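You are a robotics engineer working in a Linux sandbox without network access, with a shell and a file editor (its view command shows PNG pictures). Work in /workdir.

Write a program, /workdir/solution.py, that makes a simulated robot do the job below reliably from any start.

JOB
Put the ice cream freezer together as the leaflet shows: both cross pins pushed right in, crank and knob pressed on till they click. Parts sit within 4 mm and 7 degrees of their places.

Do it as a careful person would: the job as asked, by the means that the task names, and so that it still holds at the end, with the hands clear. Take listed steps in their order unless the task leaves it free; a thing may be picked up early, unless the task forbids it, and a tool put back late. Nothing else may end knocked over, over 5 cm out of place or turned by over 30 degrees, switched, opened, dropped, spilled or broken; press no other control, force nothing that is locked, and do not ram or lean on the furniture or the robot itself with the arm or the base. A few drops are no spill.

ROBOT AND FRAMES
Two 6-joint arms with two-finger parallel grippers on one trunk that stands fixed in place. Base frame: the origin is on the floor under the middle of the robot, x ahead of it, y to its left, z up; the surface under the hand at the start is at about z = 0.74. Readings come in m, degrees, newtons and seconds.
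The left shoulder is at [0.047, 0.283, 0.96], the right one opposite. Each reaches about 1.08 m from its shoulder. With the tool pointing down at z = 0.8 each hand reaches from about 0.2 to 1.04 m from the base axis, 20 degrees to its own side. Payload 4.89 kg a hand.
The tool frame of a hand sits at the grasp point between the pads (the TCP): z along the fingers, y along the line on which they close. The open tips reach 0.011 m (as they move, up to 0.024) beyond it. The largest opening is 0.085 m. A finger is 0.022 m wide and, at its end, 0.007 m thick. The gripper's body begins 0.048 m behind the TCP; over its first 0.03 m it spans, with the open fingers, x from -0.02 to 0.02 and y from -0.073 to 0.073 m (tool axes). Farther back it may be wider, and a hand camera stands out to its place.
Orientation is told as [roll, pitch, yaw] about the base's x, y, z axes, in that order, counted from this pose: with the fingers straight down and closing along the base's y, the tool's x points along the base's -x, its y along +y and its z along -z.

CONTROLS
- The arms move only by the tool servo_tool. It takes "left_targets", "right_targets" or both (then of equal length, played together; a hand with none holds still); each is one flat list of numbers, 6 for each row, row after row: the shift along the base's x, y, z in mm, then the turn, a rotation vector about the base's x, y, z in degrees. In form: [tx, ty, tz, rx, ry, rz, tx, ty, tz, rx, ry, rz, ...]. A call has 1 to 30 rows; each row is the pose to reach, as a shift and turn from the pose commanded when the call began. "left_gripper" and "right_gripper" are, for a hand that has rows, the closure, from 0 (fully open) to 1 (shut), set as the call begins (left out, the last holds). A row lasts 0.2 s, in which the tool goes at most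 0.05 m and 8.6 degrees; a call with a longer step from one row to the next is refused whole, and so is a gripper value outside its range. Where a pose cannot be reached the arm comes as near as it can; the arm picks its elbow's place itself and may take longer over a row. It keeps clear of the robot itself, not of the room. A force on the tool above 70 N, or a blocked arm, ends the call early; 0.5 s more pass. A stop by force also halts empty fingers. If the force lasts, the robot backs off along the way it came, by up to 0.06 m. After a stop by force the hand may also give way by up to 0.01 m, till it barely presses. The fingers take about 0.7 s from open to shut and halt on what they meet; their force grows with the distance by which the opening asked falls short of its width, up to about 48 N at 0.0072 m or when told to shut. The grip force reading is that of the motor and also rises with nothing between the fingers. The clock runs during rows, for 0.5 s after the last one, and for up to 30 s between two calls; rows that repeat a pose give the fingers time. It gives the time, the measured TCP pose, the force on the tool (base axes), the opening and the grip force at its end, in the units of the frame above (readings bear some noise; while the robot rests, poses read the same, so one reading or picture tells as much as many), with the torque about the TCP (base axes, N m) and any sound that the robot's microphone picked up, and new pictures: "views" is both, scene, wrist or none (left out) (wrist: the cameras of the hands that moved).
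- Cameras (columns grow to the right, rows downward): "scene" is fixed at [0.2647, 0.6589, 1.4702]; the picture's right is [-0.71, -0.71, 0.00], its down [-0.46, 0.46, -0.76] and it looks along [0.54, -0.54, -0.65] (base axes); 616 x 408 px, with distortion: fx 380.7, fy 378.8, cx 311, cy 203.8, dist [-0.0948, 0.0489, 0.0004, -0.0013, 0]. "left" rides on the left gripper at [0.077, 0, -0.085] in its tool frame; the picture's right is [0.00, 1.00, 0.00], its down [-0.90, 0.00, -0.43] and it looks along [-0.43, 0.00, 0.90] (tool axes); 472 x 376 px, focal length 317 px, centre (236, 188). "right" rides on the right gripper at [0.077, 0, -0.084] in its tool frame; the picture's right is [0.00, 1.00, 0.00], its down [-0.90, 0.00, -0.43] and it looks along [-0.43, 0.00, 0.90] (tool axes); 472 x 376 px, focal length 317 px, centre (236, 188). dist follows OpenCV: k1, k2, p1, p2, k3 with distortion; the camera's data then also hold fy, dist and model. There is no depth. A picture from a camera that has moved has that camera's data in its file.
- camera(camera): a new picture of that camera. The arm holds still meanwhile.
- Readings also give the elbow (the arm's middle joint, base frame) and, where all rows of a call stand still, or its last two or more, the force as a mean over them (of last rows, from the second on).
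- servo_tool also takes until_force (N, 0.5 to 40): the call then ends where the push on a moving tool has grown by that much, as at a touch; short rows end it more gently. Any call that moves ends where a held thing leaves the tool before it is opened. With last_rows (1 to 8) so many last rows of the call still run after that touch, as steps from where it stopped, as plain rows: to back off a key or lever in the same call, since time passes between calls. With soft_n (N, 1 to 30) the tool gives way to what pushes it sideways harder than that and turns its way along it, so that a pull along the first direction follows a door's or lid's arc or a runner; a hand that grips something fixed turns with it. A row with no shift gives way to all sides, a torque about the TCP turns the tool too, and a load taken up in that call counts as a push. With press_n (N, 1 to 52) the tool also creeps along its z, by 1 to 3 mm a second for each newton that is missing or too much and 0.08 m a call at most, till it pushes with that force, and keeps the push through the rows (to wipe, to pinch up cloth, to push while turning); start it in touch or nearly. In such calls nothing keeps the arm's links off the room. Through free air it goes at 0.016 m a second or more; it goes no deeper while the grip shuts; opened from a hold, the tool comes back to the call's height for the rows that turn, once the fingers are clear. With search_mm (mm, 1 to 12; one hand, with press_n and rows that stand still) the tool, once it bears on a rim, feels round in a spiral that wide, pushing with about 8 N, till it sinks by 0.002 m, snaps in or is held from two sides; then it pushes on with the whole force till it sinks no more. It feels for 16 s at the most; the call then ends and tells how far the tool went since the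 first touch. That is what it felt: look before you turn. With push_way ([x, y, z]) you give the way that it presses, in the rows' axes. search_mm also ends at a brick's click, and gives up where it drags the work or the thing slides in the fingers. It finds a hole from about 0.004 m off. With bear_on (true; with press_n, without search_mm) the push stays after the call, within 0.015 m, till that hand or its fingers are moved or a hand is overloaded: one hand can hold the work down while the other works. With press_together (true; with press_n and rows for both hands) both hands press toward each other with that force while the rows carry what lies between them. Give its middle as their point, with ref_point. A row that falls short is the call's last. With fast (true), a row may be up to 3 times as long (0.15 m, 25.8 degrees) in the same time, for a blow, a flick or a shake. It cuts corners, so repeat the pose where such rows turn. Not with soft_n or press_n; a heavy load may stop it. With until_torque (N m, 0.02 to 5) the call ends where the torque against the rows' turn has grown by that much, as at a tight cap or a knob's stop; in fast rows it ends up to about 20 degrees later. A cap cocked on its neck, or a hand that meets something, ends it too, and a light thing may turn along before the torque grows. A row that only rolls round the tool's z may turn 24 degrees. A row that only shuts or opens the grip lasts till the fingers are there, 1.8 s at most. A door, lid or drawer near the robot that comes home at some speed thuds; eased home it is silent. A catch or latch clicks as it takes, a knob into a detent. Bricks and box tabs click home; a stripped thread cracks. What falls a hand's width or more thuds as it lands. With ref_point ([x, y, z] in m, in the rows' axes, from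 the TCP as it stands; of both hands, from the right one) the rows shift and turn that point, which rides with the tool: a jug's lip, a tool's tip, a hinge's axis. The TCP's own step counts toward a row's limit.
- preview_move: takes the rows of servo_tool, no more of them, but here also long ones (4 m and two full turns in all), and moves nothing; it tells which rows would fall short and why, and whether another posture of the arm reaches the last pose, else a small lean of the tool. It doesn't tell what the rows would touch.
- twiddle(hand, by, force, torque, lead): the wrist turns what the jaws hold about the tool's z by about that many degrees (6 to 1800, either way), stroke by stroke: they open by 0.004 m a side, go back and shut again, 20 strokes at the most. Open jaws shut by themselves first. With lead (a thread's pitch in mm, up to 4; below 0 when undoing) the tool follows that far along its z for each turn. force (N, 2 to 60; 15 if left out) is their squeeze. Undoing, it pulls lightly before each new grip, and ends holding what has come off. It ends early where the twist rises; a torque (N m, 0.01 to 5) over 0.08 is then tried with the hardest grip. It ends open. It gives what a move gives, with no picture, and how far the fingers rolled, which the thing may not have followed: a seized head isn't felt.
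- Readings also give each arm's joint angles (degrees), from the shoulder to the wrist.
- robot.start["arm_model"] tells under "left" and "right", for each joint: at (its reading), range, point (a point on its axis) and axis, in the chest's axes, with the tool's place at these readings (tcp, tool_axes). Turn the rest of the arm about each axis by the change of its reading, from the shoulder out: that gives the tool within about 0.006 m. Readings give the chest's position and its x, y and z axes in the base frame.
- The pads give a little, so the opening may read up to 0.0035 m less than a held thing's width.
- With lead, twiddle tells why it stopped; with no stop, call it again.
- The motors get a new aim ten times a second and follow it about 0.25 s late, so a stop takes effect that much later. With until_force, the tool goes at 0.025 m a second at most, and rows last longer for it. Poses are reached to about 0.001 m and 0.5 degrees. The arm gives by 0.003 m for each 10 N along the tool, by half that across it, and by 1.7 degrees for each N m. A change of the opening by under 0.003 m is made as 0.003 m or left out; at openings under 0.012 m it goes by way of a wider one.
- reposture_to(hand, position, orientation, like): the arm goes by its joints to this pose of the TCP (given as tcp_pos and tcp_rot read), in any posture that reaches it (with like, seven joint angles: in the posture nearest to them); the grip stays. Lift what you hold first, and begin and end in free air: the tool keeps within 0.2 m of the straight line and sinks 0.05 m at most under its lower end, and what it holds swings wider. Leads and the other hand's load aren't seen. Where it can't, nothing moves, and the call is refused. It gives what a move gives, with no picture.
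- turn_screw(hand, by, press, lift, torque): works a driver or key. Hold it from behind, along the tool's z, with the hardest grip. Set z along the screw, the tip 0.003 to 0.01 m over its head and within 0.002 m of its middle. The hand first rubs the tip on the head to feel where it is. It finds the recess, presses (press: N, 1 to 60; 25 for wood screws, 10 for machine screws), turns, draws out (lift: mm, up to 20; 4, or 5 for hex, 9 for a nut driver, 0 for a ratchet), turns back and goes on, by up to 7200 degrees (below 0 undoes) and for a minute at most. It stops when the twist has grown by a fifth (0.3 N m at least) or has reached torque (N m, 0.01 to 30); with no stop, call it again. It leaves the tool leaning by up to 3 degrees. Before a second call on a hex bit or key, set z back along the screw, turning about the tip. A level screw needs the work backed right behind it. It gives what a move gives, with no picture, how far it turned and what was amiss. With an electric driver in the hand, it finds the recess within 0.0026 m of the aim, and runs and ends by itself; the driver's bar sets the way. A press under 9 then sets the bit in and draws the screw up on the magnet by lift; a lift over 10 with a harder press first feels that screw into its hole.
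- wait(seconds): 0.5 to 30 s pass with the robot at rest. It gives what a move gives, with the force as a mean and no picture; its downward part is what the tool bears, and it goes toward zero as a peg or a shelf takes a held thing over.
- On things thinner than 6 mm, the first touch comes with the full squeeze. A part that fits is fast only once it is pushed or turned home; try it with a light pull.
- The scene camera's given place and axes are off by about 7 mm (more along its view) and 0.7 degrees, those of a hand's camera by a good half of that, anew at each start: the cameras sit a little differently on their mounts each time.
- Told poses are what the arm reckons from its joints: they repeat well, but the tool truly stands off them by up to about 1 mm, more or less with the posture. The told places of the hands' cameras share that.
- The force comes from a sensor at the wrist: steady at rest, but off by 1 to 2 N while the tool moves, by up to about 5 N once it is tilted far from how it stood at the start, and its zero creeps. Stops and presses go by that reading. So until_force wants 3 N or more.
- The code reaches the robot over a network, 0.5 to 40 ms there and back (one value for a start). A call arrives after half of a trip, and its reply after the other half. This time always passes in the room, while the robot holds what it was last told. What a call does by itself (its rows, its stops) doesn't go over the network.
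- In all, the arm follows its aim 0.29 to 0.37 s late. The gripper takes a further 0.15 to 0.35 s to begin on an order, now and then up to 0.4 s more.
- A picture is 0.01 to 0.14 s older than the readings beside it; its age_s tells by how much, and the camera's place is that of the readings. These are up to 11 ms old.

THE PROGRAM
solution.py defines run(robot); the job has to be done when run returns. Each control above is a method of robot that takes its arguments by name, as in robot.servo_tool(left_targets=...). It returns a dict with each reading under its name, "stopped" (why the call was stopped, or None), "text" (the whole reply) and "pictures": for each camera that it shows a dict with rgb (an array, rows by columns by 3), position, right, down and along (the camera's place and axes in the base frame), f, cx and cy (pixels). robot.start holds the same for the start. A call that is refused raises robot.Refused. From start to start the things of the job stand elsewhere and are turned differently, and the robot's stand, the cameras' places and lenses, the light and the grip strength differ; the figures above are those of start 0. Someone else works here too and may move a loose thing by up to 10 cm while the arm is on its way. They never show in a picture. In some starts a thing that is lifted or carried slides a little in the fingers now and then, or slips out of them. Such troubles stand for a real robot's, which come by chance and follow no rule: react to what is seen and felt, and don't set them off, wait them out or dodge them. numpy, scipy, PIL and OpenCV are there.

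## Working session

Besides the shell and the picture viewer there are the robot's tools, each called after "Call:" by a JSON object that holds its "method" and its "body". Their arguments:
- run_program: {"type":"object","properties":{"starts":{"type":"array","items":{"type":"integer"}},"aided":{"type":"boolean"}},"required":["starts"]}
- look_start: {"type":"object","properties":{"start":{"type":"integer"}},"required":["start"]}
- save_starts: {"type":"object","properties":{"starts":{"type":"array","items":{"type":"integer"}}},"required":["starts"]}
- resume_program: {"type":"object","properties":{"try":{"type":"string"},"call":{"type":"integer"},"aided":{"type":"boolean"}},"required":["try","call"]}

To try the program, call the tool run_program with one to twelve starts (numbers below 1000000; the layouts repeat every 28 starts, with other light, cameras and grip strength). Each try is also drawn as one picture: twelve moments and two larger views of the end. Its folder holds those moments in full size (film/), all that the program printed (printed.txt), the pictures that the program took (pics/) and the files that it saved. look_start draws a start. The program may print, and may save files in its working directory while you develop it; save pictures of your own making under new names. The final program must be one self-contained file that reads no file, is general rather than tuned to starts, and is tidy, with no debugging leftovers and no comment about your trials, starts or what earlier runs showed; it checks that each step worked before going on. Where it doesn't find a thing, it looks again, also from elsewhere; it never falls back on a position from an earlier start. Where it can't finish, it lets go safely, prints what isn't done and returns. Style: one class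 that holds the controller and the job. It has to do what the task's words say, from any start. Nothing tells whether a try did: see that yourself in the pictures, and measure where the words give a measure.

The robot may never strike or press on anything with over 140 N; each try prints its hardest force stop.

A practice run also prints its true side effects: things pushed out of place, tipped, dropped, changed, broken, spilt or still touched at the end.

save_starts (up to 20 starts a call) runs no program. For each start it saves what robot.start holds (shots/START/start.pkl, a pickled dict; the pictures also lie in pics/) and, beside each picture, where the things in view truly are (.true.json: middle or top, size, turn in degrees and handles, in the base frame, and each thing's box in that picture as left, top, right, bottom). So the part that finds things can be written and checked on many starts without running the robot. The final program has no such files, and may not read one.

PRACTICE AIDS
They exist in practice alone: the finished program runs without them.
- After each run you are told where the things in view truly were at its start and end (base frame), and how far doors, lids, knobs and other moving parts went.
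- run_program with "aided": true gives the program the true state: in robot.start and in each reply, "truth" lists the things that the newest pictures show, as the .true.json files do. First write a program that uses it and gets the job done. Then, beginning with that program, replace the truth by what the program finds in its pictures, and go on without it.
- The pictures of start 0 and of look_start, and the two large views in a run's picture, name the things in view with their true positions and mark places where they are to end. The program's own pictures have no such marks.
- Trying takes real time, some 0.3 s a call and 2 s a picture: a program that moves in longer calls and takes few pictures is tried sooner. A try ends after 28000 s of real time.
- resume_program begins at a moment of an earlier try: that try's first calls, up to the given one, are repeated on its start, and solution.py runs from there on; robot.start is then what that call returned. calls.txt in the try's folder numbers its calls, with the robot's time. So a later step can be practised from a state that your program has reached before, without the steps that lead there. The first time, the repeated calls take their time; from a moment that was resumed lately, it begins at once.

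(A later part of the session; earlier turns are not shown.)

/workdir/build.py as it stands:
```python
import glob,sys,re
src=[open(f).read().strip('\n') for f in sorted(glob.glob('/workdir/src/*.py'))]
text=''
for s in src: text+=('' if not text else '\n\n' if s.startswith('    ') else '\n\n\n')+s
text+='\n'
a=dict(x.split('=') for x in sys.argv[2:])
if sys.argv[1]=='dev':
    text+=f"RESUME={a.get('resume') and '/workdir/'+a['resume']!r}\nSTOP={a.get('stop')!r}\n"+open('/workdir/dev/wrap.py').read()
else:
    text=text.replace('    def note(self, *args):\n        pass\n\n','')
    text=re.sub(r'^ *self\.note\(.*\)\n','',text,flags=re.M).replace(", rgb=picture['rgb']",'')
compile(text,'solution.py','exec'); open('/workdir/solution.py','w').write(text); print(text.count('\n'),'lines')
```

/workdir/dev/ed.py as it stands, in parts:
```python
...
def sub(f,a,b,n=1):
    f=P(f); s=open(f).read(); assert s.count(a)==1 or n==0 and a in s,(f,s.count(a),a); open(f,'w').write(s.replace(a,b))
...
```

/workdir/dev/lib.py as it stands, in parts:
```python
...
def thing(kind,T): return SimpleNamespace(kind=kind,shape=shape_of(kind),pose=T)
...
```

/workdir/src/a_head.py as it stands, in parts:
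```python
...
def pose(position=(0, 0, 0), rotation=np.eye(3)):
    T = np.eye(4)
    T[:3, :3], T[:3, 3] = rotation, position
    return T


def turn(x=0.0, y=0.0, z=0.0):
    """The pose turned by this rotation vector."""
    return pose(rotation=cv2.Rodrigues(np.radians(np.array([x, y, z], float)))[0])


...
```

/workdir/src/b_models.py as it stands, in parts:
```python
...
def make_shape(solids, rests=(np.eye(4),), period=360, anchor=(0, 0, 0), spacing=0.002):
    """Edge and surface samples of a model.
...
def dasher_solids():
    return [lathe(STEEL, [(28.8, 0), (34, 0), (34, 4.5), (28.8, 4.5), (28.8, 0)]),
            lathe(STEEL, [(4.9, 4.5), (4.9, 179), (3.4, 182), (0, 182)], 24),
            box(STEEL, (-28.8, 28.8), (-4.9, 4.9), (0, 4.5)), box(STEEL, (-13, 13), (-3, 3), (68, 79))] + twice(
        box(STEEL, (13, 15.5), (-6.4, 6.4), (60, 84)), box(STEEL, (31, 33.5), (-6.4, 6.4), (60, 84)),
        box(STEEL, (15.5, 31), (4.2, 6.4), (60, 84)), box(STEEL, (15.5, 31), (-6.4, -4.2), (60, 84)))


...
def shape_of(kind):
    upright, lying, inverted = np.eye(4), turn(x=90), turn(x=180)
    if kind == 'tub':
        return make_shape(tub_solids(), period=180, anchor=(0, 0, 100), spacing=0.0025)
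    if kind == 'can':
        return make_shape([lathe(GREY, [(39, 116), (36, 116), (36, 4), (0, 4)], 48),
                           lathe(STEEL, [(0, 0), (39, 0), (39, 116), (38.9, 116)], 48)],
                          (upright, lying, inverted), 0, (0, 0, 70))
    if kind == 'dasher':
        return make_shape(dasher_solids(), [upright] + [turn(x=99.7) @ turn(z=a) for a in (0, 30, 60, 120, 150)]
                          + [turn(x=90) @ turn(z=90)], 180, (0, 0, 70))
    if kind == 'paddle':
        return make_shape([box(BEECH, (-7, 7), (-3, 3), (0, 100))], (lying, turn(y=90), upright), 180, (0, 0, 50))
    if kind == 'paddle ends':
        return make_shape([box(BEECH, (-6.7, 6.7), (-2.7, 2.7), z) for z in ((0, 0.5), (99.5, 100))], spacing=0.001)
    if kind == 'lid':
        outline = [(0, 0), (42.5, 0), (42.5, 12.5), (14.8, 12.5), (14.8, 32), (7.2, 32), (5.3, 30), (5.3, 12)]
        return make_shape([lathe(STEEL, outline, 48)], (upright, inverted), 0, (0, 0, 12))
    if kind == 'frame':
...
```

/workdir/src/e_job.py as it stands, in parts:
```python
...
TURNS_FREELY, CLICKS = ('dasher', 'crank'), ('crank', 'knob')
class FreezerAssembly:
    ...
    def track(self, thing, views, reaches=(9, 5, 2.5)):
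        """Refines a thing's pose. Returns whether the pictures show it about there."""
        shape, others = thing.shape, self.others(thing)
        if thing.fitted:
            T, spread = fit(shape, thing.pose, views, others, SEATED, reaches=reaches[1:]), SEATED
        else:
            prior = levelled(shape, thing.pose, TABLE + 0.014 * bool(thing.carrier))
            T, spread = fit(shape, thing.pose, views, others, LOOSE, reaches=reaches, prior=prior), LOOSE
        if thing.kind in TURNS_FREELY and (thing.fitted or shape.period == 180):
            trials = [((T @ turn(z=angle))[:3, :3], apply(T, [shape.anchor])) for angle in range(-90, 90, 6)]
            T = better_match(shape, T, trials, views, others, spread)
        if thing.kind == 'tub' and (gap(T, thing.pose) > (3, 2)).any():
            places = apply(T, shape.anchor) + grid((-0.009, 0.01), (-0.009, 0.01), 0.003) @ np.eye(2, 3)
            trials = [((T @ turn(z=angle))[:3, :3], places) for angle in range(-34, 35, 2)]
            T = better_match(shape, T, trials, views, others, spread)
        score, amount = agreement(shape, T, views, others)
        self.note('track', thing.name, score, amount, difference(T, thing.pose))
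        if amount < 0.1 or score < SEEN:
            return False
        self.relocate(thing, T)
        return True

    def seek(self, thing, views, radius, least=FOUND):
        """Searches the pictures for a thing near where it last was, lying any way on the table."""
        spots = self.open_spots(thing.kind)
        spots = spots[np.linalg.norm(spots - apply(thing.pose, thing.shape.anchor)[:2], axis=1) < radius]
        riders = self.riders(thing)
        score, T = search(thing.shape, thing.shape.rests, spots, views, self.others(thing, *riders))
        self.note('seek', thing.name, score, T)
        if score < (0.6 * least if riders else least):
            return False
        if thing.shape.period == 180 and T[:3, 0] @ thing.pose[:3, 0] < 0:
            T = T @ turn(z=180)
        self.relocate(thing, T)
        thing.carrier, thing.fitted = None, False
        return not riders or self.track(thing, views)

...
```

```bash
cd /workdir && cp -r src src_032 && cd dev && cat ed.py && cat mkstate.py && cat sum.sh && python - <<'E'
from ed import *
sub('b', """        return make_shape(dasher_solids(), [upright] + [turn(x=99.7) @ turn(z=a) for a in (0, 30, 60, 120, 150)]
                          + [turn(x=90) @ turn(z=90)], 180, (0, 0, 70))""",
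"""        return make_shape(dasher_solids(), [upright, turn(x=90.4) @ turn(z=90)]
                          + [turn(x=99.5) @ turn(z=roll) for roll in range(-28, 29, 14)], 180, (0, 0, 70))""")
sub('e', "if thing.kind in TURNS_FREELY and (thing.fitted or shape.period == 180):",
 "if thing.kind in TURNS_FREELY and (thing.fitted or thing.kind == 'dasher' and T[2, 2] > 0.9):")
sub('e', "if thing.shape.period == 180 and T[:3, 0] @ thing.pose[:3, 0] < 0:",
 "if thing.kind in ('tub', 'holder') and T[:3, 0] @ thing.pose[:3, 0] < 0:")
E
grep -n "slipped\|seek\|Trying" ../runs/032_start59/log.txt | head -20; ls ../runs/032_start59 | head -30
```

```text
def P(f): return '/workdir/src/'+{'a':'a_head','b':'b_models','c':'c_vision','d':'d_plan','e':'e_job','f':'f_job','g':'g_job'}[f]+'.py' if len(f)==1 else f
def sub(f,a,b,n=1):
    f=P(f); s=open(f).read(); assert s.count(a)==1 or n==0 and a in s,(f,s.count(a),a); open(f,'w').write(s.replace(a,b))
def between(f,a,b,new):
    f=P(f); s=open(f).read(); assert s.count(a)==1,(s.count(a),a); i=s.index(a); k=s.index(b,i); open(f,'w').write(s[:i]+new+s[k:])
# mkstate.py RUN call : state for resuming at a picture call (hand empty)
from show import *
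run,c=sys.argv[1],int(sys.argv[2]); r=records(run)[c]
f=max((f for f in glob.glob(f'/workdir/runs/{run}/state_*.pkl') if int(f.split('_')[-1][:-4])<=c),key=lambda f:int(f.split('_')[-1][:-4]))
state,_,_=load(f); state['hand']=r['hand']
pickle.dump((state,r['after'],c),open(f'/workdir/runs/{run}/state_{c}.pkl','wb')); print(f,state['current'])
#!/bin/bash
# short summary of run folders: troubles, retried inserts, poor seat checks
for d in "$@"; do echo "== $d"; grep -E "!!!!|seek|DRAG" $d/log.txt | cut -c1-120; awk '/ insert /{v=$NF; lim=($3=="paddle")?62:($3=="crank"||$3=="knob")?8:($3=="pin")?3:4; if(v>=lim)print}' $d/log.txt; grep -E " seated " $d/log.txt | awk '{for(i=1;i<=NF;i++) if($i=="|"){ if($(i-3)<0.5||$(i-1)>4||$(i-2)<0.15) print; break}}' | cut -c1-100; grep -E " align " $d/log.txt | awk '{if($4>3.5||$4<-3.5)print}'; grep -E " pressed (pin|paddle)" $d/log.txt; done
54:52 !!!! RuntimeError('the tub slipped out')
129:108 !!!! RuntimeError('the dasher slipped out')
133:113 seek dasher 0.82 <738 440 774 lean89 yaw80>
147:127 seek dasher 0.84 <738 441 773 lean90 yaw63>
158:137 seek dasher 0.84 <738 441 773 lean90 yaw69>
169:147 seek dasher 0.83 <738 441 774 lean90 yaw74>
183:160 seek dasher 0.82 <738 441 774 lean90 yaw93>
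197:173 seek dasher 0.83 <739 441 773 lean90 yaw72>
208:183 seek dasher 0.82 <739 441 773 lean90 yaw77>
219:193 seek dasher 0.83 <738 441 774 lean90 yaw61>
230:203 seek dasher 0.84 <738 441 773 lean90 yaw55>
243:215 seek dasher 0.82 <738 441 773 lean90 yaw76>
254:225 seek dasher 0.83 <738 441 774 lean90 yaw65>
265:235 seek dasher 0.82 <738 440 773 lean90 yaw80>
276:245 seek dasher 0.82 <738 440 774 lean90 yaw74>
287:255 seek dasher 0.83 <738 441 773 lean90 yaw69>
calls.txt
film
film.png
log.txt
pics
printed.txt
records.pkl
solution.py
state_24.pkl
state_74.pkl
state_96.pkl
```

```bash
cd /workdir/dev && python mkstate.py 032_start59 113 && cd .. && python build.py dev resume=runs/032_start59/state_113.pkl && sed -n 120,146p runs/032_start59/log.txt | cut -c1-160; cat dev/wrap.py
```

```text
/workdir/runs/032_start59/state_96.pkl ('dasher',)
1916 lines
101 track dasher 0.85 2.01 [0.1 -0.2 0.0 -0.0 -0.0 -0.0] | err [0.1 0.7 0.0] y60 t0 z740
   [102] l6 u5 p 759.7 480.5 915.8 r -0 0 -15 F -0 -0 1 w39.7  
   [103] l4 g1.00 p 759.7 480.4 915.8 r 0 0 -15 F -0 -0 1 w9.6  
103 closed 9.60 9.80
104 gripped 0.82 [-0.0 -0.1 -0.0 0.0 -0.0 0.2]
   [105] l5  p 759.8 480.7 945.0 r -0 0 -15 F -0 0 -2 w9.6  
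106 load dasher 0.82 | err [0.0 0.7 0.4] y60 t0 z769
   [107] l23  p 759.0 465.2 1117.4 r 0 -0 -14 F -0 1 0 w0.0  the held thing left the tool {'heard': 'thud'}
   [108] l4  p 759.5 464.7 1157.5 r 0 -0 -14 F -0 0 0 w0.0  
108 !!!! RuntimeError('the dasher slipped out')
   [109] l6 g0.00 p 661.8 419.6 1157.2 r 0 -0 25 F -0 0 0 w85.1  
   [110] l4 u12 g0.00 p 662.3 419.6 1007.6 r 0 -0 25 F -0 0 0 w85.1  
   [112] l12 g0.00 p 690.5 547.4 1007.9 r -0 0 -50 F -0 -0 0 w85.1  
113 seek dasher 0.82 <738 440 774 lean89 yaw80>
   [114] l13 g0.00 p 654.5 105.3 1087.1 r 0 0 -25 F -0 0 0 w85.1  
   [116] l12 g0.00 p 682.5 -21.4 1087.1 r 0 0 50 F -0 0 0 w85.1  
117 track tub 0.90 1.88 [0.2 -0.1 -1.2 -0.0 -0.3 -0.3] | err [0.5 -0.2 -1.2] y-90 t0 z740
117 plan dasher 0 5.14 left <653 293 783 lean43 yaw46> <754 73 927 lean50 yaw75>
   [118] l7 g0.00 p 642.5 253.7 1087.9 r 20 -39 46 F -0 -0 3 w85.1  
   [119] l4 u12 g0.00 p 642.8 253.5 927.7 r 20 -39 46 F 0 0 3 w85.1  
120 track dasher 0.61 0.99 [5.2 11.9 2.2 5.4 -6.3 0.0] | err [19.1 20.2 -4.2] y-121 t91 z739
120 plan dasher 1 13.89 left <687 353 771 lean45 yaw49> <743 512 854 lean55 yaw75>
   [121] l4 g0.00 p 674.7 312.3 980.3 r 17 -43 49 F -0 -0 3 w85.1  
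   [122] l2 u12 g0.00 p 674.9 312.4 913.7 r 17 -43 49 F -0 0 3 w85.1  
123 track dasher 0.22 0.92 [2.2 -2.6 7.1 -25.5 -51.3 -8.6] | err [19.1 20.2 -4.2] y-121 t91 z739
   [124] l15 g0.00 p 589.6 374.8 1007.1 r -0 -0 -0 F -0 0 0 w85.1  
   [126] l12 g0.00 p 669.2 271.8 1007.3 r 0 0 75 F -0 0 0 w85.1  


# ======== DEV WRAPPER ========
import pickle, time, traceback, os
np.set_printoptions(precision=2, suppress=True, linewidth=220)
LOG = open('log.txt', 'w')
def rpy(T): return Rotation.from_matrix(T[:3, :3] @ DOWN[:3, :3].T).as_euler('xyz', degrees=True)
def fmt(a):
    if isinstance(a, np.ndarray) and a.shape == (4, 4):
        return f'<{a[0,3]*1000:.0f} {a[1,3]*1000:.0f} {a[2,3]*1000:.0f} lean{np.degrees(np.arccos(min(1,abs(a[2,2])))):.0f} yaw{rpy(a)[2]:.0f}>'
    if isinstance(a, np.ndarray): return '[' + ' '.join(f'{x:.1f}' if abs(a).max() > 1 or len(a) > 2 else f'{x:.2f}' for x in a) + ']'
    if isinstance(a, (float, np.floating)): return f'{a:.2f}'
    return str(a)
class Proxy:
    def __init__(s, r, n): s.r = r; s.n = n; s.start = r.start; s.Refused = r.Refused; s.job = None; s.truth = None; s.pics = 0; s.t = 0
    def __getattr__(s, name):
        def call(**k):
            s.job.flush()
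            out = getattr(s.r, name)(**k); s.n += 1; h = s.job.hand
            if 'truth' in out and out.get('pictures'): s.truth = out['truth']
            if name != 'camera':
                s.t = out['t']
                rows = len(k.get(h + '_targets', ())) // 6
                opts = {a: b for a, b in k.items() if 'targets' not in a and a != 'push_way'}
                known = ('t', 'stopped', 'text', 'pictures', 'truth', 'stops so far', 'chest position', 'chest axes')
                extra = {a: b for a, b in out.items() if a not in known and not a.startswith(('left_', 'right_'))}
                extra = {a: b for a, b in extra.items() if 'joints allow' not in a and 'stopped in' not in a}
                o = ' '.join(f"{a.split('_')[-1][0]}{b:.2f}" if isinstance(b, float) else f'{a[0]}{b}' for a, b in opts.items())
                v = lambda x, f: ' '.join(format(q, f) for q in x)
                stop = (out['stopped'] or '').split('):')[-1].split(';')[0].replace(' the force on the tool changed by as much as was asked', 'TOUCH')
                LOG.write(f"   [{s.n}] {h[0]}{rows} {o} p {v(np.array(out[h+'_tcp_pos'])*1000,'.1f')} r {v(out[h+'_tcp_rot'],'.0f')} F {v(out.get(h+'_mean force', out[h+'_wrist_force']),'.0f')} w{out[h+'_width']*1000:.1f}{' T'+v(out[h+'_torque'],'.2f') if 'press_n' in k else ''} {stop} {extra or ''}\n")
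            else: s.pics += 1
            LOG.flush()
            return out
        return call
class Dev(FreezerAssembly):
    def snapshot(s): return {n: (t.pose.copy(), t.fitted, t.lost, t.carrier) for n, t in s.things.items()}
    def flush(s):
        if s.records and 'after' not in s.records[-1]: s.records[-1]['after'] = s.snapshot()
    def note(s, *a): LOG.write(f'{s.robot.n} ' + ' '.join(map(fmt, a)) + '\n'); LOG.flush()
    def look(s, *a, **k):
        v = super().look(*a, **k)
        s.records.append(dict(call=s.robot.n, k=s.robot.pics, hand=v.hand, tool=v.tool, opening=v.opening, told=v.told, mounting=s.mounting[v.hand].copy(),
                              focal=v.focal, centre=v.centre, before=s.snapshot(), load=s.load and s.load.name, truth=s.robot.truth))
        return v
    def compare(s, *names):
        for name in names:
            t = s.things[name]; c = apply(t.pose, t.shape.corners); c = (c.min(0) + c.max(0)) / 2
            cands = [q for q in s.robot.truth or [] if q['name'].split()[-1] == t.kind]
            if cands:
                q = min(cands, key=lambda q: np.linalg.norm(q['centre'] - c))
                LOG.seek(LOG.tell() - 1); LOG.write(f" | err {fmt((c - q['centre']) * 1000)} y{q['yaw']:.0f} t{q['tilt']} z{q.get('foot_top_z')[0]*1000:.0f}\n")
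    def track(s, thing, *a, **k):
        ok = super().track(thing, *a, **k); s.compare(thing.name); return ok
    def measure_load(s, *a, **k):
        r = super().measure_load(*a, **k); s.compare(s.load.name); return r
    def standing_out(s, thing, *a):
        r = super().standing_out(thing, *a); s.compare(thing.name); return r
    skip = None
    def persist(s, step, *a):
        if s.skip is not None and s.skip != a: return
        s.skip = None; s.current = a
        state = {k: v for k, v in vars(s).items() if k not in ('robot', 'reading', 'records', 'things', 'load', 'grasp', 'origin', 'skip')}
        pickle.dump((state, s.snapshot(), s.robot.n), open(f'state_{s.robot.n}.pkl', 'wb'))
        s.note('=====', step.__name__, *a, 'call', s.robot.n, 'cpu', time.process_time())
        if STOP and STOP in a: raise LookupError('dev stop')
        def logged(*a):
            try: return step(*a)
            except Exception as e:
                s.note('!!!!', repr(e))
                if type(e) not in (RuntimeError, LookupError): traceback.print_exc()
                raise
        return super().persist(logged, *a)
    def take_stock(s):
        if not RESUME: return super().take_stock()
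        state, snap, n = pickle.load(open(RESUME, 'rb')); vars(s).update(state); s.robot.n = n
        for name, (T, fitted, lost, carrier) in snap.items():
            s.add(name, T, carrier); vars(s.things[name]).update(fitted=fitted, lost=lost)
        s.skip = state['current']
        s.aim = s.tool
def run(robot):
    p = Proxy(robot, 0)
    if RESUME:
        p.start = dict(robot.start if 'left_tcp_pos' in robot.start else robot.wait(seconds=0.5))
        p.start['pictures'] = {h: dict(right=[1, 0, 0], down=[0, 1, 0], along=[0, 0, 1], position=[0, 0, 0]) for h in SIDE}
    j = Dev(p); p.job = j; j.records = []
    try: j.run()
    finally:
        j.flush(); pickle.dump(j.records, open('records.pkl', 'wb'))
        print(f'calls {p.n} pics {p.pics} t {p.t:.0f} cpu {time.process_time():.0f} MB {__import__("resource").getrusage(0).ru_maxrss//1024}')
```

Call:
{"method": "resume_program", "body": {"try": "032_start59", "call": 113, "aided": true}}

```text
start 59: the program ran to its end; ended at 738 s after 280 calls; force stops 0; side effects: none; picture: runs/033_start59/film.png
truly, at the start (base frame, m): ice cream freezer tub middle [0.931, 0.033, 0.828], turned -4.0 degrees; cream can middle [0.701, 0.295, 0.798], turned 78.0 degrees; freezer dasher middle [0.727, 0.098, 0.831], turned 29.0 degrees; beech paddle middle [0.857, 0.324, 0.804], turned -79.0 degrees; beech paddle middle [0.912, 0.334, 0.804], turned -79.0 degrees; can lid middle [0.941, 0.197, 0.756], turned -74.0 degrees; crank frame middle [0.937, -0.379, 0.752], turned 69.0 degrees; cross pin middle [0.679, -0.091, 0.748], turned -163.0 degrees; cross pin middle [0.785, -0.255, 0.748], turned -93.0 degrees; freezer crank middle [0.925, -0.201, 0.752], turned 140.0 degrees; crank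 knob middle [0.718, -0.346, 0.753], turned -76.0 degrees
truly, at the end (base frame, m): ice cream freezer tub middle [0.751, 0.061, 0.828], turned -90.0 degrees; cream can middle [0.752, 0.061, 0.812], turned 31.0 degrees; can lid middle [0.752, 0.061, 0.878], turned -98.0 degrees; crank frame middle [0.752, 0.061, 0.91], turned 90.0 degrees; cross pin middle [0.74, -0.028, 0.906], turned -90.0 degrees; cross pin middle [0.739, 0.149, 0.906], turned -89.0 degrees; freezer crank middle [0.752, 0.03, 0.939], turned -89.0 degrees; crank knob middle [0.753, -0.004, 0.954], turned -19.0 degrees
The freezer is put together.
calls 393 pics 96 t 738 cpu 40 MB 176
```

```bash
cd /workdir && dev/sum.sh runs/033_* | head -20; python build.py dev
```

```text
== runs/033_start59
120 seek dasher 0.83 <739 441 774 lean90 yaw77>
1916 lines
```

Call:
{"method": "run_program", "body": {"starts": [68,69,70,71,72,73,74,75,76], "aided": true}}

```text
start 68: the program ran to its end; ended at 948 s after 505 calls; force stops 0; side effects: none; picture: runs/034_start68/film.png
truly, at the start (base frame, m): ice cream freezer tub middle [0.961, 0.065, 0.828], turned 105.0 degrees; cream can middle [0.697, 0.036, 0.798], turned 81.0 degrees; freezer dasher middle [0.775, -0.075, 0.831], turned -51.0 degrees; beech paddle middle [0.901, 0.329, 0.804], turned -75.0 degrees; beech paddle middle [0.955, 0.344, 0.804], turned -75.0 degrees; can lid middle [0.766, 0.19, 0.756], turned -81.0 degrees; crank frame middle [0.802, -0.357, 0.752], turned -7.0 degrees; cross pin middle [0.787, 0.003, 0.748], turned 95.0 degrees; cross pin middle [0.744, -0.279, 0.748], turned 91.0 degrees; freezer crank middle [0.847, -0.225, 0.752], turned -33.0 degrees; crank knob middle [0.655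, -0.359, 0.753], turned 27.0 degrees
truly, at the end (base frame, m): ice cream freezer tub middle [0.725, -0.04, 0.828], turned -86.0 degrees; cream can middle [0.725, -0.04, 0.812], turned 70.0 degrees; can lid middle [0.725, -0.041, 0.878], turned -101.0 degrees; crank frame middle [0.725, -0.041, 0.91], turned 94.0 degrees; cross pin middle [0.707, 0.047, 0.906], turned -87.0 degrees; cross pin middle [0.719, -0.129, 0.906], turned -85.0 degrees; freezer crank middle [0.727, -0.072, 0.939], turned -85.0 degrees; crank knob middle [0.73, -0.106, 0.954], turned -58.0 degrees
Trying again: the dasher slipped out
Trying again: the paddle 1 slipped out
Trying again: the pin 2 does not go in
The freezer is put together.
calls 505 pics 176 t 948 cpu 92 MB 243

start 69: the program ran to its end; ended at 655 s after 345 calls; force stops 0; side effects: none; picture: runs/034_start69/film.png
truly, at the start (base frame, m): ice cream freezer tub middle [0.858, -0.074, 0.828], turned 3.0 degrees; cream can middle [0.64, 0.083, 0.798], turned 32.0 degrees; freezer dasher middle [0.886, 0.345, 0.831], turned -51.0 degrees; beech paddle middle [0.834, 0.087, 0.804], turned -57.0 degrees; beech paddle middle [0.881, 0.117, 0.804], turned -57.0 degrees; can lid middle [0.727, 0.315, 0.756], turned -84.0 degrees; crank frame middle [0.893, -0.375, 0.752], turned -101.0 degrees; cross pin middle [0.695, -0.142, 0.748], turned -150.0 degrees; cross pin middle [0.73, -0.241, 0.748], turned 136.0 degrees; freezer crank middle [0.816, -0.275, 0.756], turned -91.0 degrees; crank knob middle [0.746, -0.374, 0.753], turned -39.0 degrees
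truly, at the end (base frame, m): ice cream freezer tub middle [0.701, -0.018, 0.828], turned -91.0 degrees; cream can middle [0.701, -0.018, 0.812], turned 45.0 degrees; can lid middle [0.701, -0.018, 0.878], turned -120.0 degrees; crank frame middle [0.701, -0.018, 0.91], turned -91.0 degrees; cross pin middle [0.688, -0.106, 0.906], turned -90.0 degrees; cross pin middle [0.69, 0.07, 0.906], turned -90.0 degrees; freezer crank middle [0.701, -0.05, 0.939], turned -90.0 degrees; crank knob middle [0.701, -0.084, 0.954], turned -10.0 degrees
The freezer is put together.
calls 345 pics 124 t 655 cpu 82 MB 243

start 70: the program ran to its end; ended at 679 s after 357 calls; force stops 0; side effects: none; picture: runs/034_start70/film.png
truly, at the start (base frame, m): ice cream freezer tub middle [0.782, 0.07, 0.828], turned -179.0 degrees; cream can middle [0.69, 0.233, 0.798], turned -113.0 degrees; freezer dasher middle [0.747, 0.512, 0.831], turned 117.0 degrees; beech paddle middle [0.88, 0.38, 0.804], turned -99.0 degrees; beech paddle middle [0.935, 0.372, 0.804], turned -99.0 degrees; can lid middle [0.939, 0.227, 0.756], turned -12.0 degrees; crank frame middle [0.877, -0.191, 0.752], turned -93.0 degrees; cross pin middle [0.686, -0.067, 0.748], turned 100.0 degrees; cross pin middle [0.685, -0.146, 0.748], turned -63.0 degrees; freezer crank middle [0.759, -0.237, 0.752], turned -51.0 degrees; crank knob middle [0.665, -0.303, 0.753], turned 168.0 degrees; paddle holder middle [0.908, 0.376, 0.758], turned -99.0 degrees
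truly, at the end (base frame, m): ice cream freezer tub middle [0.773, 0.061, 0.828], turned -90.0 degrees; cream can middle [0.773, 0.062, 0.812], turned -113.0 degrees; can lid middle [0.773, 0.062, 0.878], turned -61.0 degrees; crank frame middle [0.773, 0.062, 0.91], turned -90.0 degrees; cross pin middle [0.761, 0.149, 0.906], turned -90.0 degrees; cross pin middle [0.76, -0.027, 0.906], turned -90.0 degrees; freezer crank middle [0.773, 0.03, 0.939], turned -90.0 degrees; crank knob middle [0.773, -0.004, 0.954], turned -162.0 degrees
Trying again: the lid slipped out
The freezer is put together.
calls 357 pics 127 t 678 cpu 77 MB 244

start 71: the program ran to its end; ended at 685 s after 367 calls; force stops 0; side effects: none; picture: runs/034_start71/film.png
truly, at the start (base frame, m): ice cream freezer tub middle [0.841, 0.021, 0.828], turned -85.0 degrees; cream can middle [0.716, 0.209, 0.798], turned -89.0 degrees; freezer dasher middle [1.0, 0.111, 0.831], turned -154.0 degrees; beech paddle middle [0.855, 0.31, 0.804], turned -112.0 degrees; beech paddle middle [0.906, 0.289, 0.804], turned -112.0 degrees; can lid middle [0.677, 0.35, 0.756], turned -178.0 degrees; crank frame middle [0.914, -0.296, 0.752], turned 67.0 degrees; cross pin middle [0.665, -0.02, 0.748], turned -122.0 degrees; cross pin middle [0.655, -0.187, 0.748], turned 99.0 degrees; freezer crank middle [0.778, -0.147, 0.752], turned 167.0 degrees; crank knob middle [0.767, -0.29, 0.762], turned -97.0 degrees; paddle holder middle [0.881, 0.3, 0.758], turned -112.0 degrees
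truly, at the end (base frame, m): ice cream freezer tub middle [0.76, 0.078, 0.828], turned -90.0 degrees; cream can middle [0.76, 0.079, 0.812], turned -120.0 degrees; can lid middle [0.759, 0.078, 0.878], turned 144.0 degrees; crank frame middle [0.76, 0.078, 0.91], turned 90.0 degrees; cross pin middle [0.748, -0.01, 0.906], turned -90.0 degrees; cross pin middle [0.748, 0.166, 0.906], turned -91.0 degrees; freezer crank middle [0.76, 0.046, 0.939], turned -89.0 degrees; crank knob middle [0.76, 0.012, 0.954], turned -80.0 degrees
The freezer is put together.
calls 367 pics 132 t 686 cpu 79 MB 243

start 72: the program ran to its end; ended at 599 s after 337 calls; force stops 0; side effects: none; picture: runs/034_start72/film.png
truly, at the start (base frame, m): ice cream freezer tub middle [0.737, 0.066, 0.828], turned -58.0 degrees; cream can middle [0.68, 0.263, 0.798], turned 18.0 degrees; freezer dasher middle [0.945, 0.078, 0.831], turned -91.0 degrees; beech paddle middle [0.797, 0.294, 0.804], turned -67.0 degrees; beech paddle middle [0.849, 0.316, 0.804], turned -67.0 degrees; can lid middle [0.662, 0.493, 0.756], turned 70.0 degrees; crank frame middle [0.926, -0.182, 0.752], turned 89.0 degrees; cross pin middle [0.681, -0.179, 0.748], turned 14.0 degrees; cross pin middle [0.75, -0.187, 0.748], turned 169.0 degrees; freezer crank middle [0.855, -0.171, 0.752], turned 76.0 degrees; crank knob middle [0.784, -0.298, 0.753], turned -26.0 degrees
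truly, at the end (base frame, m): ice cream freezer tub middle [0.741, 0.031, 0.828], turned -89.0 degrees; cream can middle [0.741, 0.031, 0.812], turned 26.0 degrees; can lid middle [0.741, 0.03, 0.878], turned 16.0 degrees; crank frame middle [0.741, 0.03, 0.91], turned 91.0 degrees; cross pin middle [0.728, 0.118, 0.906], turned -89.0 degrees; cross pin middle [0.731, -0.057, 0.906], turned -90.0 degrees; freezer crank middle [0.742, -0.002, 0.939], turned -88.0 degrees; crank knob middle [0.743, -0.036, 0.954], turned -18.0 degrees
The freezer is put together.
calls 337 pics 118 t 598 cpu 75 MB 243

start 73: the program ran to its end; ended at 633 s after 330 calls; force stops 0; side effects: none; picture: runs/034_start73/film.png
truly, at the start (base frame, m): ice cream freezer tub middle [0.748, 0.145, 0.828], turned 149.0 degrees; cream can middle [0.732, 0.353, 0.798], turned 72.0 degrees; freezer dasher middle [0.678, -0.089, 0.831], turned -20.0 degrees; beech paddle middle [0.837, 0.366, 0.804], turned -90.0 degrees; beech paddle middle [0.893, 0.366, 0.804], turned -90.0 degrees; can lid middle [0.988, 0.153, 0.756], turned -21.0 degrees; crank frame middle [0.868, -0.112, 0.752], turned 171.0 degrees; cross pin middle [0.82, -0.039, 0.748], turned -77.0 degrees; cross pin middle [0.677, -0.262, 0.748], turned -163.0 degrees; freezer crank middle [0.787, -0.291, 0.752], turned 12.0 degrees; crank knob middle [0.863, -0.389, 0.753], turned -105.0 degrees
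truly, at the end (base frame, m): ice cream freezer tub middle [0.723, 0.109, 0.828], turned -90.0 degrees; cream can middle [0.723, 0.11, 0.812], turned 15.0 degrees; can lid middle [0.724, 0.109, 0.878], turned -30.0 degrees; crank frame middle [0.723, 0.109, 0.91], turned -90.0 degrees; cross pin middle [0.711, 0.021, 0.906], turned -90.0 degrees; cross pin middle [0.711, 0.198, 0.906], turned -91.0 degrees; freezer crank middle [0.723, 0.077, 0.939], turned -91.0 degrees; crank knob middle [0.722, 0.043, 0.954], turned -156.0 degrees
The freezer is put together.
calls 330 pics 116 t 633 cpu 76 MB 243

start 74: the program ran to its end; ended at 746 s after 400 calls; force stops 0; side effects: none; picture: runs/034_start74/film.png
truly, at the start (base frame, m): ice cream freezer tub middle [0.781, -0.028, 0.828], turned 175.0 degrees; cream can middle [0.68, 0.165, 0.798], turned 21.0 degrees; freezer dasher middle [0.833, 0.216, 0.831], turned -148.0 degrees; beech paddle middle [0.948, 0.25, 0.804], turned -87.0 degrees; beech paddle middle [1.004, 0.253, 0.804], turned -87.0 degrees; can lid middle [0.729, 0.334, 0.756], turned -5.0 degrees; crank frame middle [0.824, -0.402, 0.752], turned 124.0 degrees; cross pin middle [0.703, -0.173, 0.748], turned -86.0 degrees; cross pin middle [0.709, -0.245, 0.748], turned -171.0 degrees; freezer crank middle [0.845, -0.177, 0.752], turned -24.0 degrees; crank knob middle [0.695, -0.361, 0.753], turned 61.0 degrees; paddle holder middle [0.976, 0.252, 0.758], turned -87.0 degrees
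truly, at the end (base frame, m): ice cream freezer tub middle [0.72, 0.03, 0.828], turned -89.0 degrees; cream can middle [0.72, 0.031, 0.812], turned 15.0 degrees; can lid middle [0.72, 0.031, 0.878], turned -42.0 degrees; crank frame middle [0.72, 0.03, 0.91], turned -90.0 degrees; cross pin middle [0.708, -0.058, 0.906], turned -90.0 degrees; cross pin middle [0.707, 0.118, 0.906], turned -90.0 degrees; freezer crank middle [0.72, -0.001, 0.939], turned -89.0 degrees; crank knob middle [0.721, -0.035, 0.954], turned -167.0 degrees
Trying again: the can slipped out
Trying again: the frame slipped out
Trying again: the crank slipped out
The freezer is put together.
calls 400 pics 142 t 746 cpu 82 MB 243

start 75: the program ran to its end; ended at 499 s after 251 calls; force stops 0; side effects: none; picture: runs/034_start75/film.png
truly, at the start (base frame, m): ice cream freezer tub middle [0.877, 0.109, 0.828], turned -2.0 degrees; cream can middle [0.673, 0.002, 0.798], turned -34.0 degrees; freezer dasher middle [0.913, 0.518, 0.831], turned 35.0 degrees; beech paddle middle [0.943, 0.33, 0.804], turned -97.0 degrees; beech paddle middle [0.998, 0.323, 0.804], turned -97.0 degrees; can lid middle [0.701, 0.153, 0.756], turned 104.0 degrees; crank frame middle [0.838, -0.385, 0.752], turned -153.0 degrees; cross pin middle [0.704, -0.113, 0.748], turned -54.0 degrees; cross pin middle [0.831, -0.218, 0.748], turned 104.0 degrees; freezer crank middle [0.84, -0.105, 0.756], turned -64.0 degrees; crank knob middle [0.653, -0.283, 0.753], turned 89.0 degrees
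truly, at the end (base frame, m): ice cream freezer tub middle [0.731, 0.101, 0.828], turned -90.0 degrees; cream can middle [0.731, 0.102, 0.812], turned -54.0 degrees; freezer dasher middle [0.73, 0.101, 0.849], turned 89.0 degrees; beech paddle middle [0.731, 0.125, 0.813], turned -91.0 degrees; beech paddle middle [0.73, 0.079, 0.813], turned -91.0 degrees; can lid middle [0.73, -0.199, 0.756], turned 68.0 degrees; crank frame middle [0.838, -0.385, 0.752], turned -153.0 degrees; cross pin middle [0.704, -0.113, 0.748], turned -54.0 degrees; cross pin middle [0.831, -0.218, 0.748], turned 104.0 degrees; freezer crank middle [0.84, -0.105, 0.756], turned -64.0 degrees; crank knob middle [0.653, -0.283, 0.753], turned 89.0 degrees
Trying again: the paddle 2 is not home yet
Trying again: the paddle 2 is not home yet
Trying again: the paddle 2 is not home yet
Trying again: the paddle 2 is not home yet
Trying again: the paddle 2 is not home yet
Trying again: the paddle 2 is not home yet
Trying again: the paddle 2 is not home yet
Trying again: the paddle 2 is not home yet
Trying again: the paddle 2 is not home yet
Stopped (too many attempts). Not done: paddle 2, lid, frame, pin 1, pin 2, crank, knob.
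calls 251 pics 89 t 500 cpu 70 MB 245

start 76: the program ran to its end; ended at 538 s after 282 calls; force stops 0; side effects: none; picture: runs/034_start76/film.png
truly, at the start (base frame, m): ice cream freezer tub middle [0.844, 0.001, 0.828], turned -113.0 degrees; cream can middle [0.694, 0.244, 0.798], turned -137.0 degrees; freezer dasher middle [0.872, 0.197, 0.831], turned -32.0 degrees; beech paddle middle [0.955, 0.309, 0.804], turned -63.0 degrees; beech paddle middle [1.005, 0.334, 0.804], turned -63.0 degrees; can lid middle [0.702, 0.389, 0.756], turned -122.0 degrees; crank frame middle [0.923, -0.287, 0.752], turned -86.0 degrees; cross pin middle [0.683, -0.072, 0.748], turned -176.0 degrees; cross pin middle [0.661, -0.147, 0.748], turned -79.0 degrees; freezer crank middle [0.835, -0.258, 0.752], turned -86.0 degrees; crank knob middle [0.655, -0.29, 0.753], turned 17.0 degrees
truly, at the end (base frame, m): ice cream freezer tub middle [0.76, -0.263, 0.824], turned -173.0 degrees; cream can middle [0.767, -0.29, 0.788], turned -174.0 degrees; freezer dasher middle [0.775, -0.331, 0.783], turned -174.0 degrees; beech paddle middle [0.79, -0.299, 0.797], turned -174.0 degrees; beech paddle middle [0.751, -0.302, 0.771], turned -173.0 degrees; can lid middle [0.781, -0.371, 0.782], turned -167.0 degrees; crank frame middle [0.783, -0.439, 0.763], turned 6.0 degrees; cross pin middle [0.726, -0.404, 0.748], turned 52.0 degrees; cross pin middle [0.659, -0.162, 0.748], turned -155.0 degrees; freezer crank middle [0.835, -0.258, 0.752], turned -86.0 degrees; crank knob middle [0.655, -0.29, 0.753], turned 17.0 degrees
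Trying again: the pin 1 slipped out
Trying again: the arm fell short
Trying again: something was in the way
Trying again: something was in the way
Trying again: something was in the way
Trying again: something was in the way
Trying again: something was in the way
Trying again: something was in the way
Trying again: something was in the way
Trying again: something was in the way
Stopped (too many attempts). Not done: pin 1, pin 2, crank, knob.
calls 282 pics 93 t 538 cpu 74 MB 243
```

```bash
cd /workdir && awk '/===== install paddle 2/{f=1} f' runs/034_start75/log.txt | head -75 | cut -c1-170
```

```text
154 ===== install paddle 2 call 154 cpu 61.41
154 plan paddle 2 0 1.71 left <935 331 862 lean30 yaw-7> <721 124 872 lean30 yaw-1>
   [155] l10 g0.00 p 905.4 335.0 1014.5 r -0 -30 -7 F 1 -0 0 w85.2  
156 track paddle 2 1.00 0.56 [-1.7 0.7 0.6 0.3 -0.2 0.1] | err [-0.7 -0.2 0.0] y-97 t0 z754
   [157] l1 g0.65 p 903.3 334.5 1014.4 r 0 -30 -7 F 0 -0 0 w30.0  
   [158] l3 u12 g0.65 p 903.2 334.1 915.3 r 0 -30 -7 F 1 0 2 w30.0  
159 track paddle 2 0.99 0.79 [-0.1 0.5 -0.0 0.0 -0.0 0.4] | err [-0.8 0.2 -0.0] y-97 t0 z754
159 track paddle 2 0.99 1.34 [0.0 -0.1 -0.0 0.0 0.0 -0.6] | err [-0.7 0.1 -0.0] y-97 t0 z754
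   [160] l6 u5 p 933.3 331.0 862.8 r 0 -30 -7 F 0 -1 1 w30.0  
   [161] l4 g1.00 p 933.3 330.9 862.9 r 0 -30 -7 F 0 -0 1 w14.1  
161 closed 14.10 14.00
162 gripped 1.00 [0.0 0.1 -0.0 -0.0 -0.0 -0.3]
   [163] l5  p 933.2 330.8 893.4 r 0 -30 -7 F -0 0 0 w14.1  
164 load paddle 2 0.98 | err [-1.0 0.1 0.2] y-97 t0 z784
   [165] l15  p 721.6 127.0 1006.8 r -2 -30 -0 F 0 -0 1 w14.1  
166 load paddle 2 0.89 | err [-0.9 0.7 -0.4] y-90 t1 z898
166 track tub 0.88 0.47 [-0.3 0.2 -0.1 0.1 0.2 -0.3] | err [-0.5 0.0 -0.5] y-90 t0 z740
166 track dasher 0.81 0.52 [-0.1 0.0 -0.1 -0.0 -0.1 -0.1] | err [-0.1 0.2 0.0] y89 t0 z758
   [167] l5 u4 p 721.4 127.1 959.0 r -2 -30 -0 F 0 -0 1 w14.1  
168 load paddle 2 0.78 | err [-0.7 -0.2 -0.2] y-90 t1 z850
168 track tub 0.93 0.44 [0.5 -0.1 -0.0 -0.1 -0.1 -0.2] | err [-0.3 0.1 -0.5] y-90 t0 z740
168 track dasher 0.84 0.31 [-0.0 0.0 -0.0 0.1 -0.0 0.1] | err [0.3 0.2 -0.0] y89 t0 z758
   [169] l2 u4 p 721.4 127.1 959.0 r -2 -30 -0 F 0 -0 1 w14.1  
   [170] l9 u4 s1 p 721.4 127.0 919.1 r -2 -30 -0 F -0 -0 1 w14.1  
171 load paddle 2 0.93 | err [-0.8 0.8 0.2] y-90 t1 z810
171 track tub 0.89 0.41 [0.1 0.2 0.1 0.1 -0.1 -0.1] | err [-0.4 0.1 -0.3] y-90 t0 z740
171 track dasher 0.86 0.14 [0.4 0.3 0.0 -0.1 0.0 -0.3] | err [0.8 0.7 0.1] y89 t0 z758
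171 insert paddle 2 47.19
   [172] l4 g0.79 p 721.4 127.1 919.0 r -2 -30 -1 F 0 0 1 w17.7  
   [173] l6  p 691.1 129.6 970.9 r -2 -30 -1 F 0 -0 1 w17.7  
174 seated paddle 2 0.84 0.50 58.19 | err [0.0 -1.4 58.4] y-91 t0 z763
   [175] l7 g1.00 p 730.7 123.7 965.9 r 0 -0 -15 F -0 0 0 w0.0  
   [176] l6 u6 p 731.2 123.5 923.2 r 0 -0 -15 F 1 1 1 w0.0 TOUCH 
176 pressed paddle 2 35.82 False
   [177] l4  p 731.0 123.3 942.8 r 0 -0 -15 F -0 1 -1 w0.0  
177 !!!! RuntimeError('the paddle 2 is not home yet')
   [178] l8 g0.00 p 633.4 147.1 1086.5 r 0 0 -24 F 0 0 -0 w85.2  
   [180] l13 g0.00 p 661.2 19.4 1087.2 r 0 0 50 F 0 1 0 w85.2  
181 track tub 0.94 1.85 [0.7 -0.4 -0.2 -0.0 -0.0 0.4] | err [0.2 -0.3 -0.5] y-90 t0 z740
182 seated paddle 2 0.63 0.89 37.35 | err [1.2 -1.5 37.3] y-91 t0 z763
   [183] l10 g1.00 p 731.9 123.4 1086.9 r 0 0 -15 F 0 0 -0 w0.0  
   [184] l4 u12 g1.00 p 731.7 123.3 944.4 r 0 0 -15 F -0 1 0 w0.0  
   [185] l5 u6 p 731.6 123.2 923.3 r -0 0 -15 F 0 2 1 w0.0 TOUCH 
185 pressed paddle 2 36.13 False
   [186] l4  p 731.9 123.0 942.9 r 0 0 -15 F 0 0 -0 w0.0  
186 !!!! RuntimeError('the paddle 2 is not home yet')
   [187] l8 g0.00 p 634.0 146.3 1086.5 r 0 -0 -25 F 0 0 -1 w85.2  
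   [189] l12 g0.00 p 662.5 18.4 1087.2 r 0 -0 50 F 0 1 -1 w85.2  
190 track tub 0.95 1.85 [-0.3 -0.0 0.0 -0.0 0.0 -0.0] | err [-0.1 -0.3 -0.5] y-90 t0 z740
191 seated paddle 2 0.73 0.94 78.04 | err [-0.1 -1.4 78.0] y-91 t0 z763
   [192] l10 g1.00 p 730.9 124.0 1087.0 r -0 0 -15 F 1 -0 -1 w0.0  
   [193] l3 u12 g1.00 p 730.4 123.6 984.8 r -0 -0 -15 F -0 1 0 w0.0  
   [194] l7 u6 p 731.0 123.4 923.2 r -0 -0 -15 F 0 1 0 w0.0 TOUCH 
194 pressed paddle 2 36.03 False
   [195] l4  p 730.3 123.3 943.4 r -0 -0 -15 F 0 1 -1 w0.0  
195 !!!! RuntimeError('the paddle 2 is not home yet')
   [196] l8 g0.00 p 633.6 146.1 1086.4 r 0 -0 -25 F 0 1 -0 w85.2  
   [198] l12 g0.00 p 661.9 18.8 1086.7 r 0 -0 50 F 0 0 -0 w85.2  
199 track tub 0.94 1.86 [0.0 0.0 0.1 -0.0 0.0 0.0] | err [0.1 -0.2 -0.4] y-90 t0 z740
200 seated paddle 2 0.69 1.00 80.45 | err [-0.6 -1.7 80.5] y-91 t0 z763
   [201] l10 g1.00 p 730.2 123.3 1086.6 r -0 0 -15 F 0 0 0 w0.0  
   [202] l3 u12 g1.00 p 729.8 123.5 987.4 r 0 0 -15 F 0 1 -0 w0.0  
   [203] l7 u6 p 729.8 123.3 923.5 r -0 0 -15 F 0 1 0 w0.0 TOUCH 
203 pressed paddle 2 36.23 False
   [204] l4  p 729.8 123.1 943.6 r -0 0 -15 F 0 0 -1 w0.0  
204 !!!! RuntimeError('the paddle 2 is not home yet')
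   [205] l8 g0.00 p 633.9 146.5 1086.8 r 0 -0 -25 F 0 0 -0 w84.9  
   [207] l12 g0.00 p 662.7 18.8 1086.5 r 0 0 50 F 0 1 -0 w84.9  
208 track tub 0.94 1.85 [0.1 -0.1 -0.1 0.0 -0.1 0.0] | err [0.0 -0.4 -0.5] y-90 t0 z740
209 seated paddle 2 0.72 1.00 81.08 | err [-1.3 -2.0 81.0] y-91 t0 z763
   [210] l10 g1.00 p 729.1 123.3 1086.9 r -0 0 -15 F 0 0 -0 w0.0  
   [211] l3 u12 g1.00 p 729.2 123.2 988.3 r 0 0 -15 F 0 1 -0 w0.0  
   [212] l7 u6 p 729.5 122.9 923.5 r -0 -0 -15 F 0 1 0 w0.0 TOUCH 
212 pressed paddle 2 36.35 False
   [213] l4  p 729.3 122.8 944.0 r 0 0 -15 F 0 0 -1 w0.0  
```

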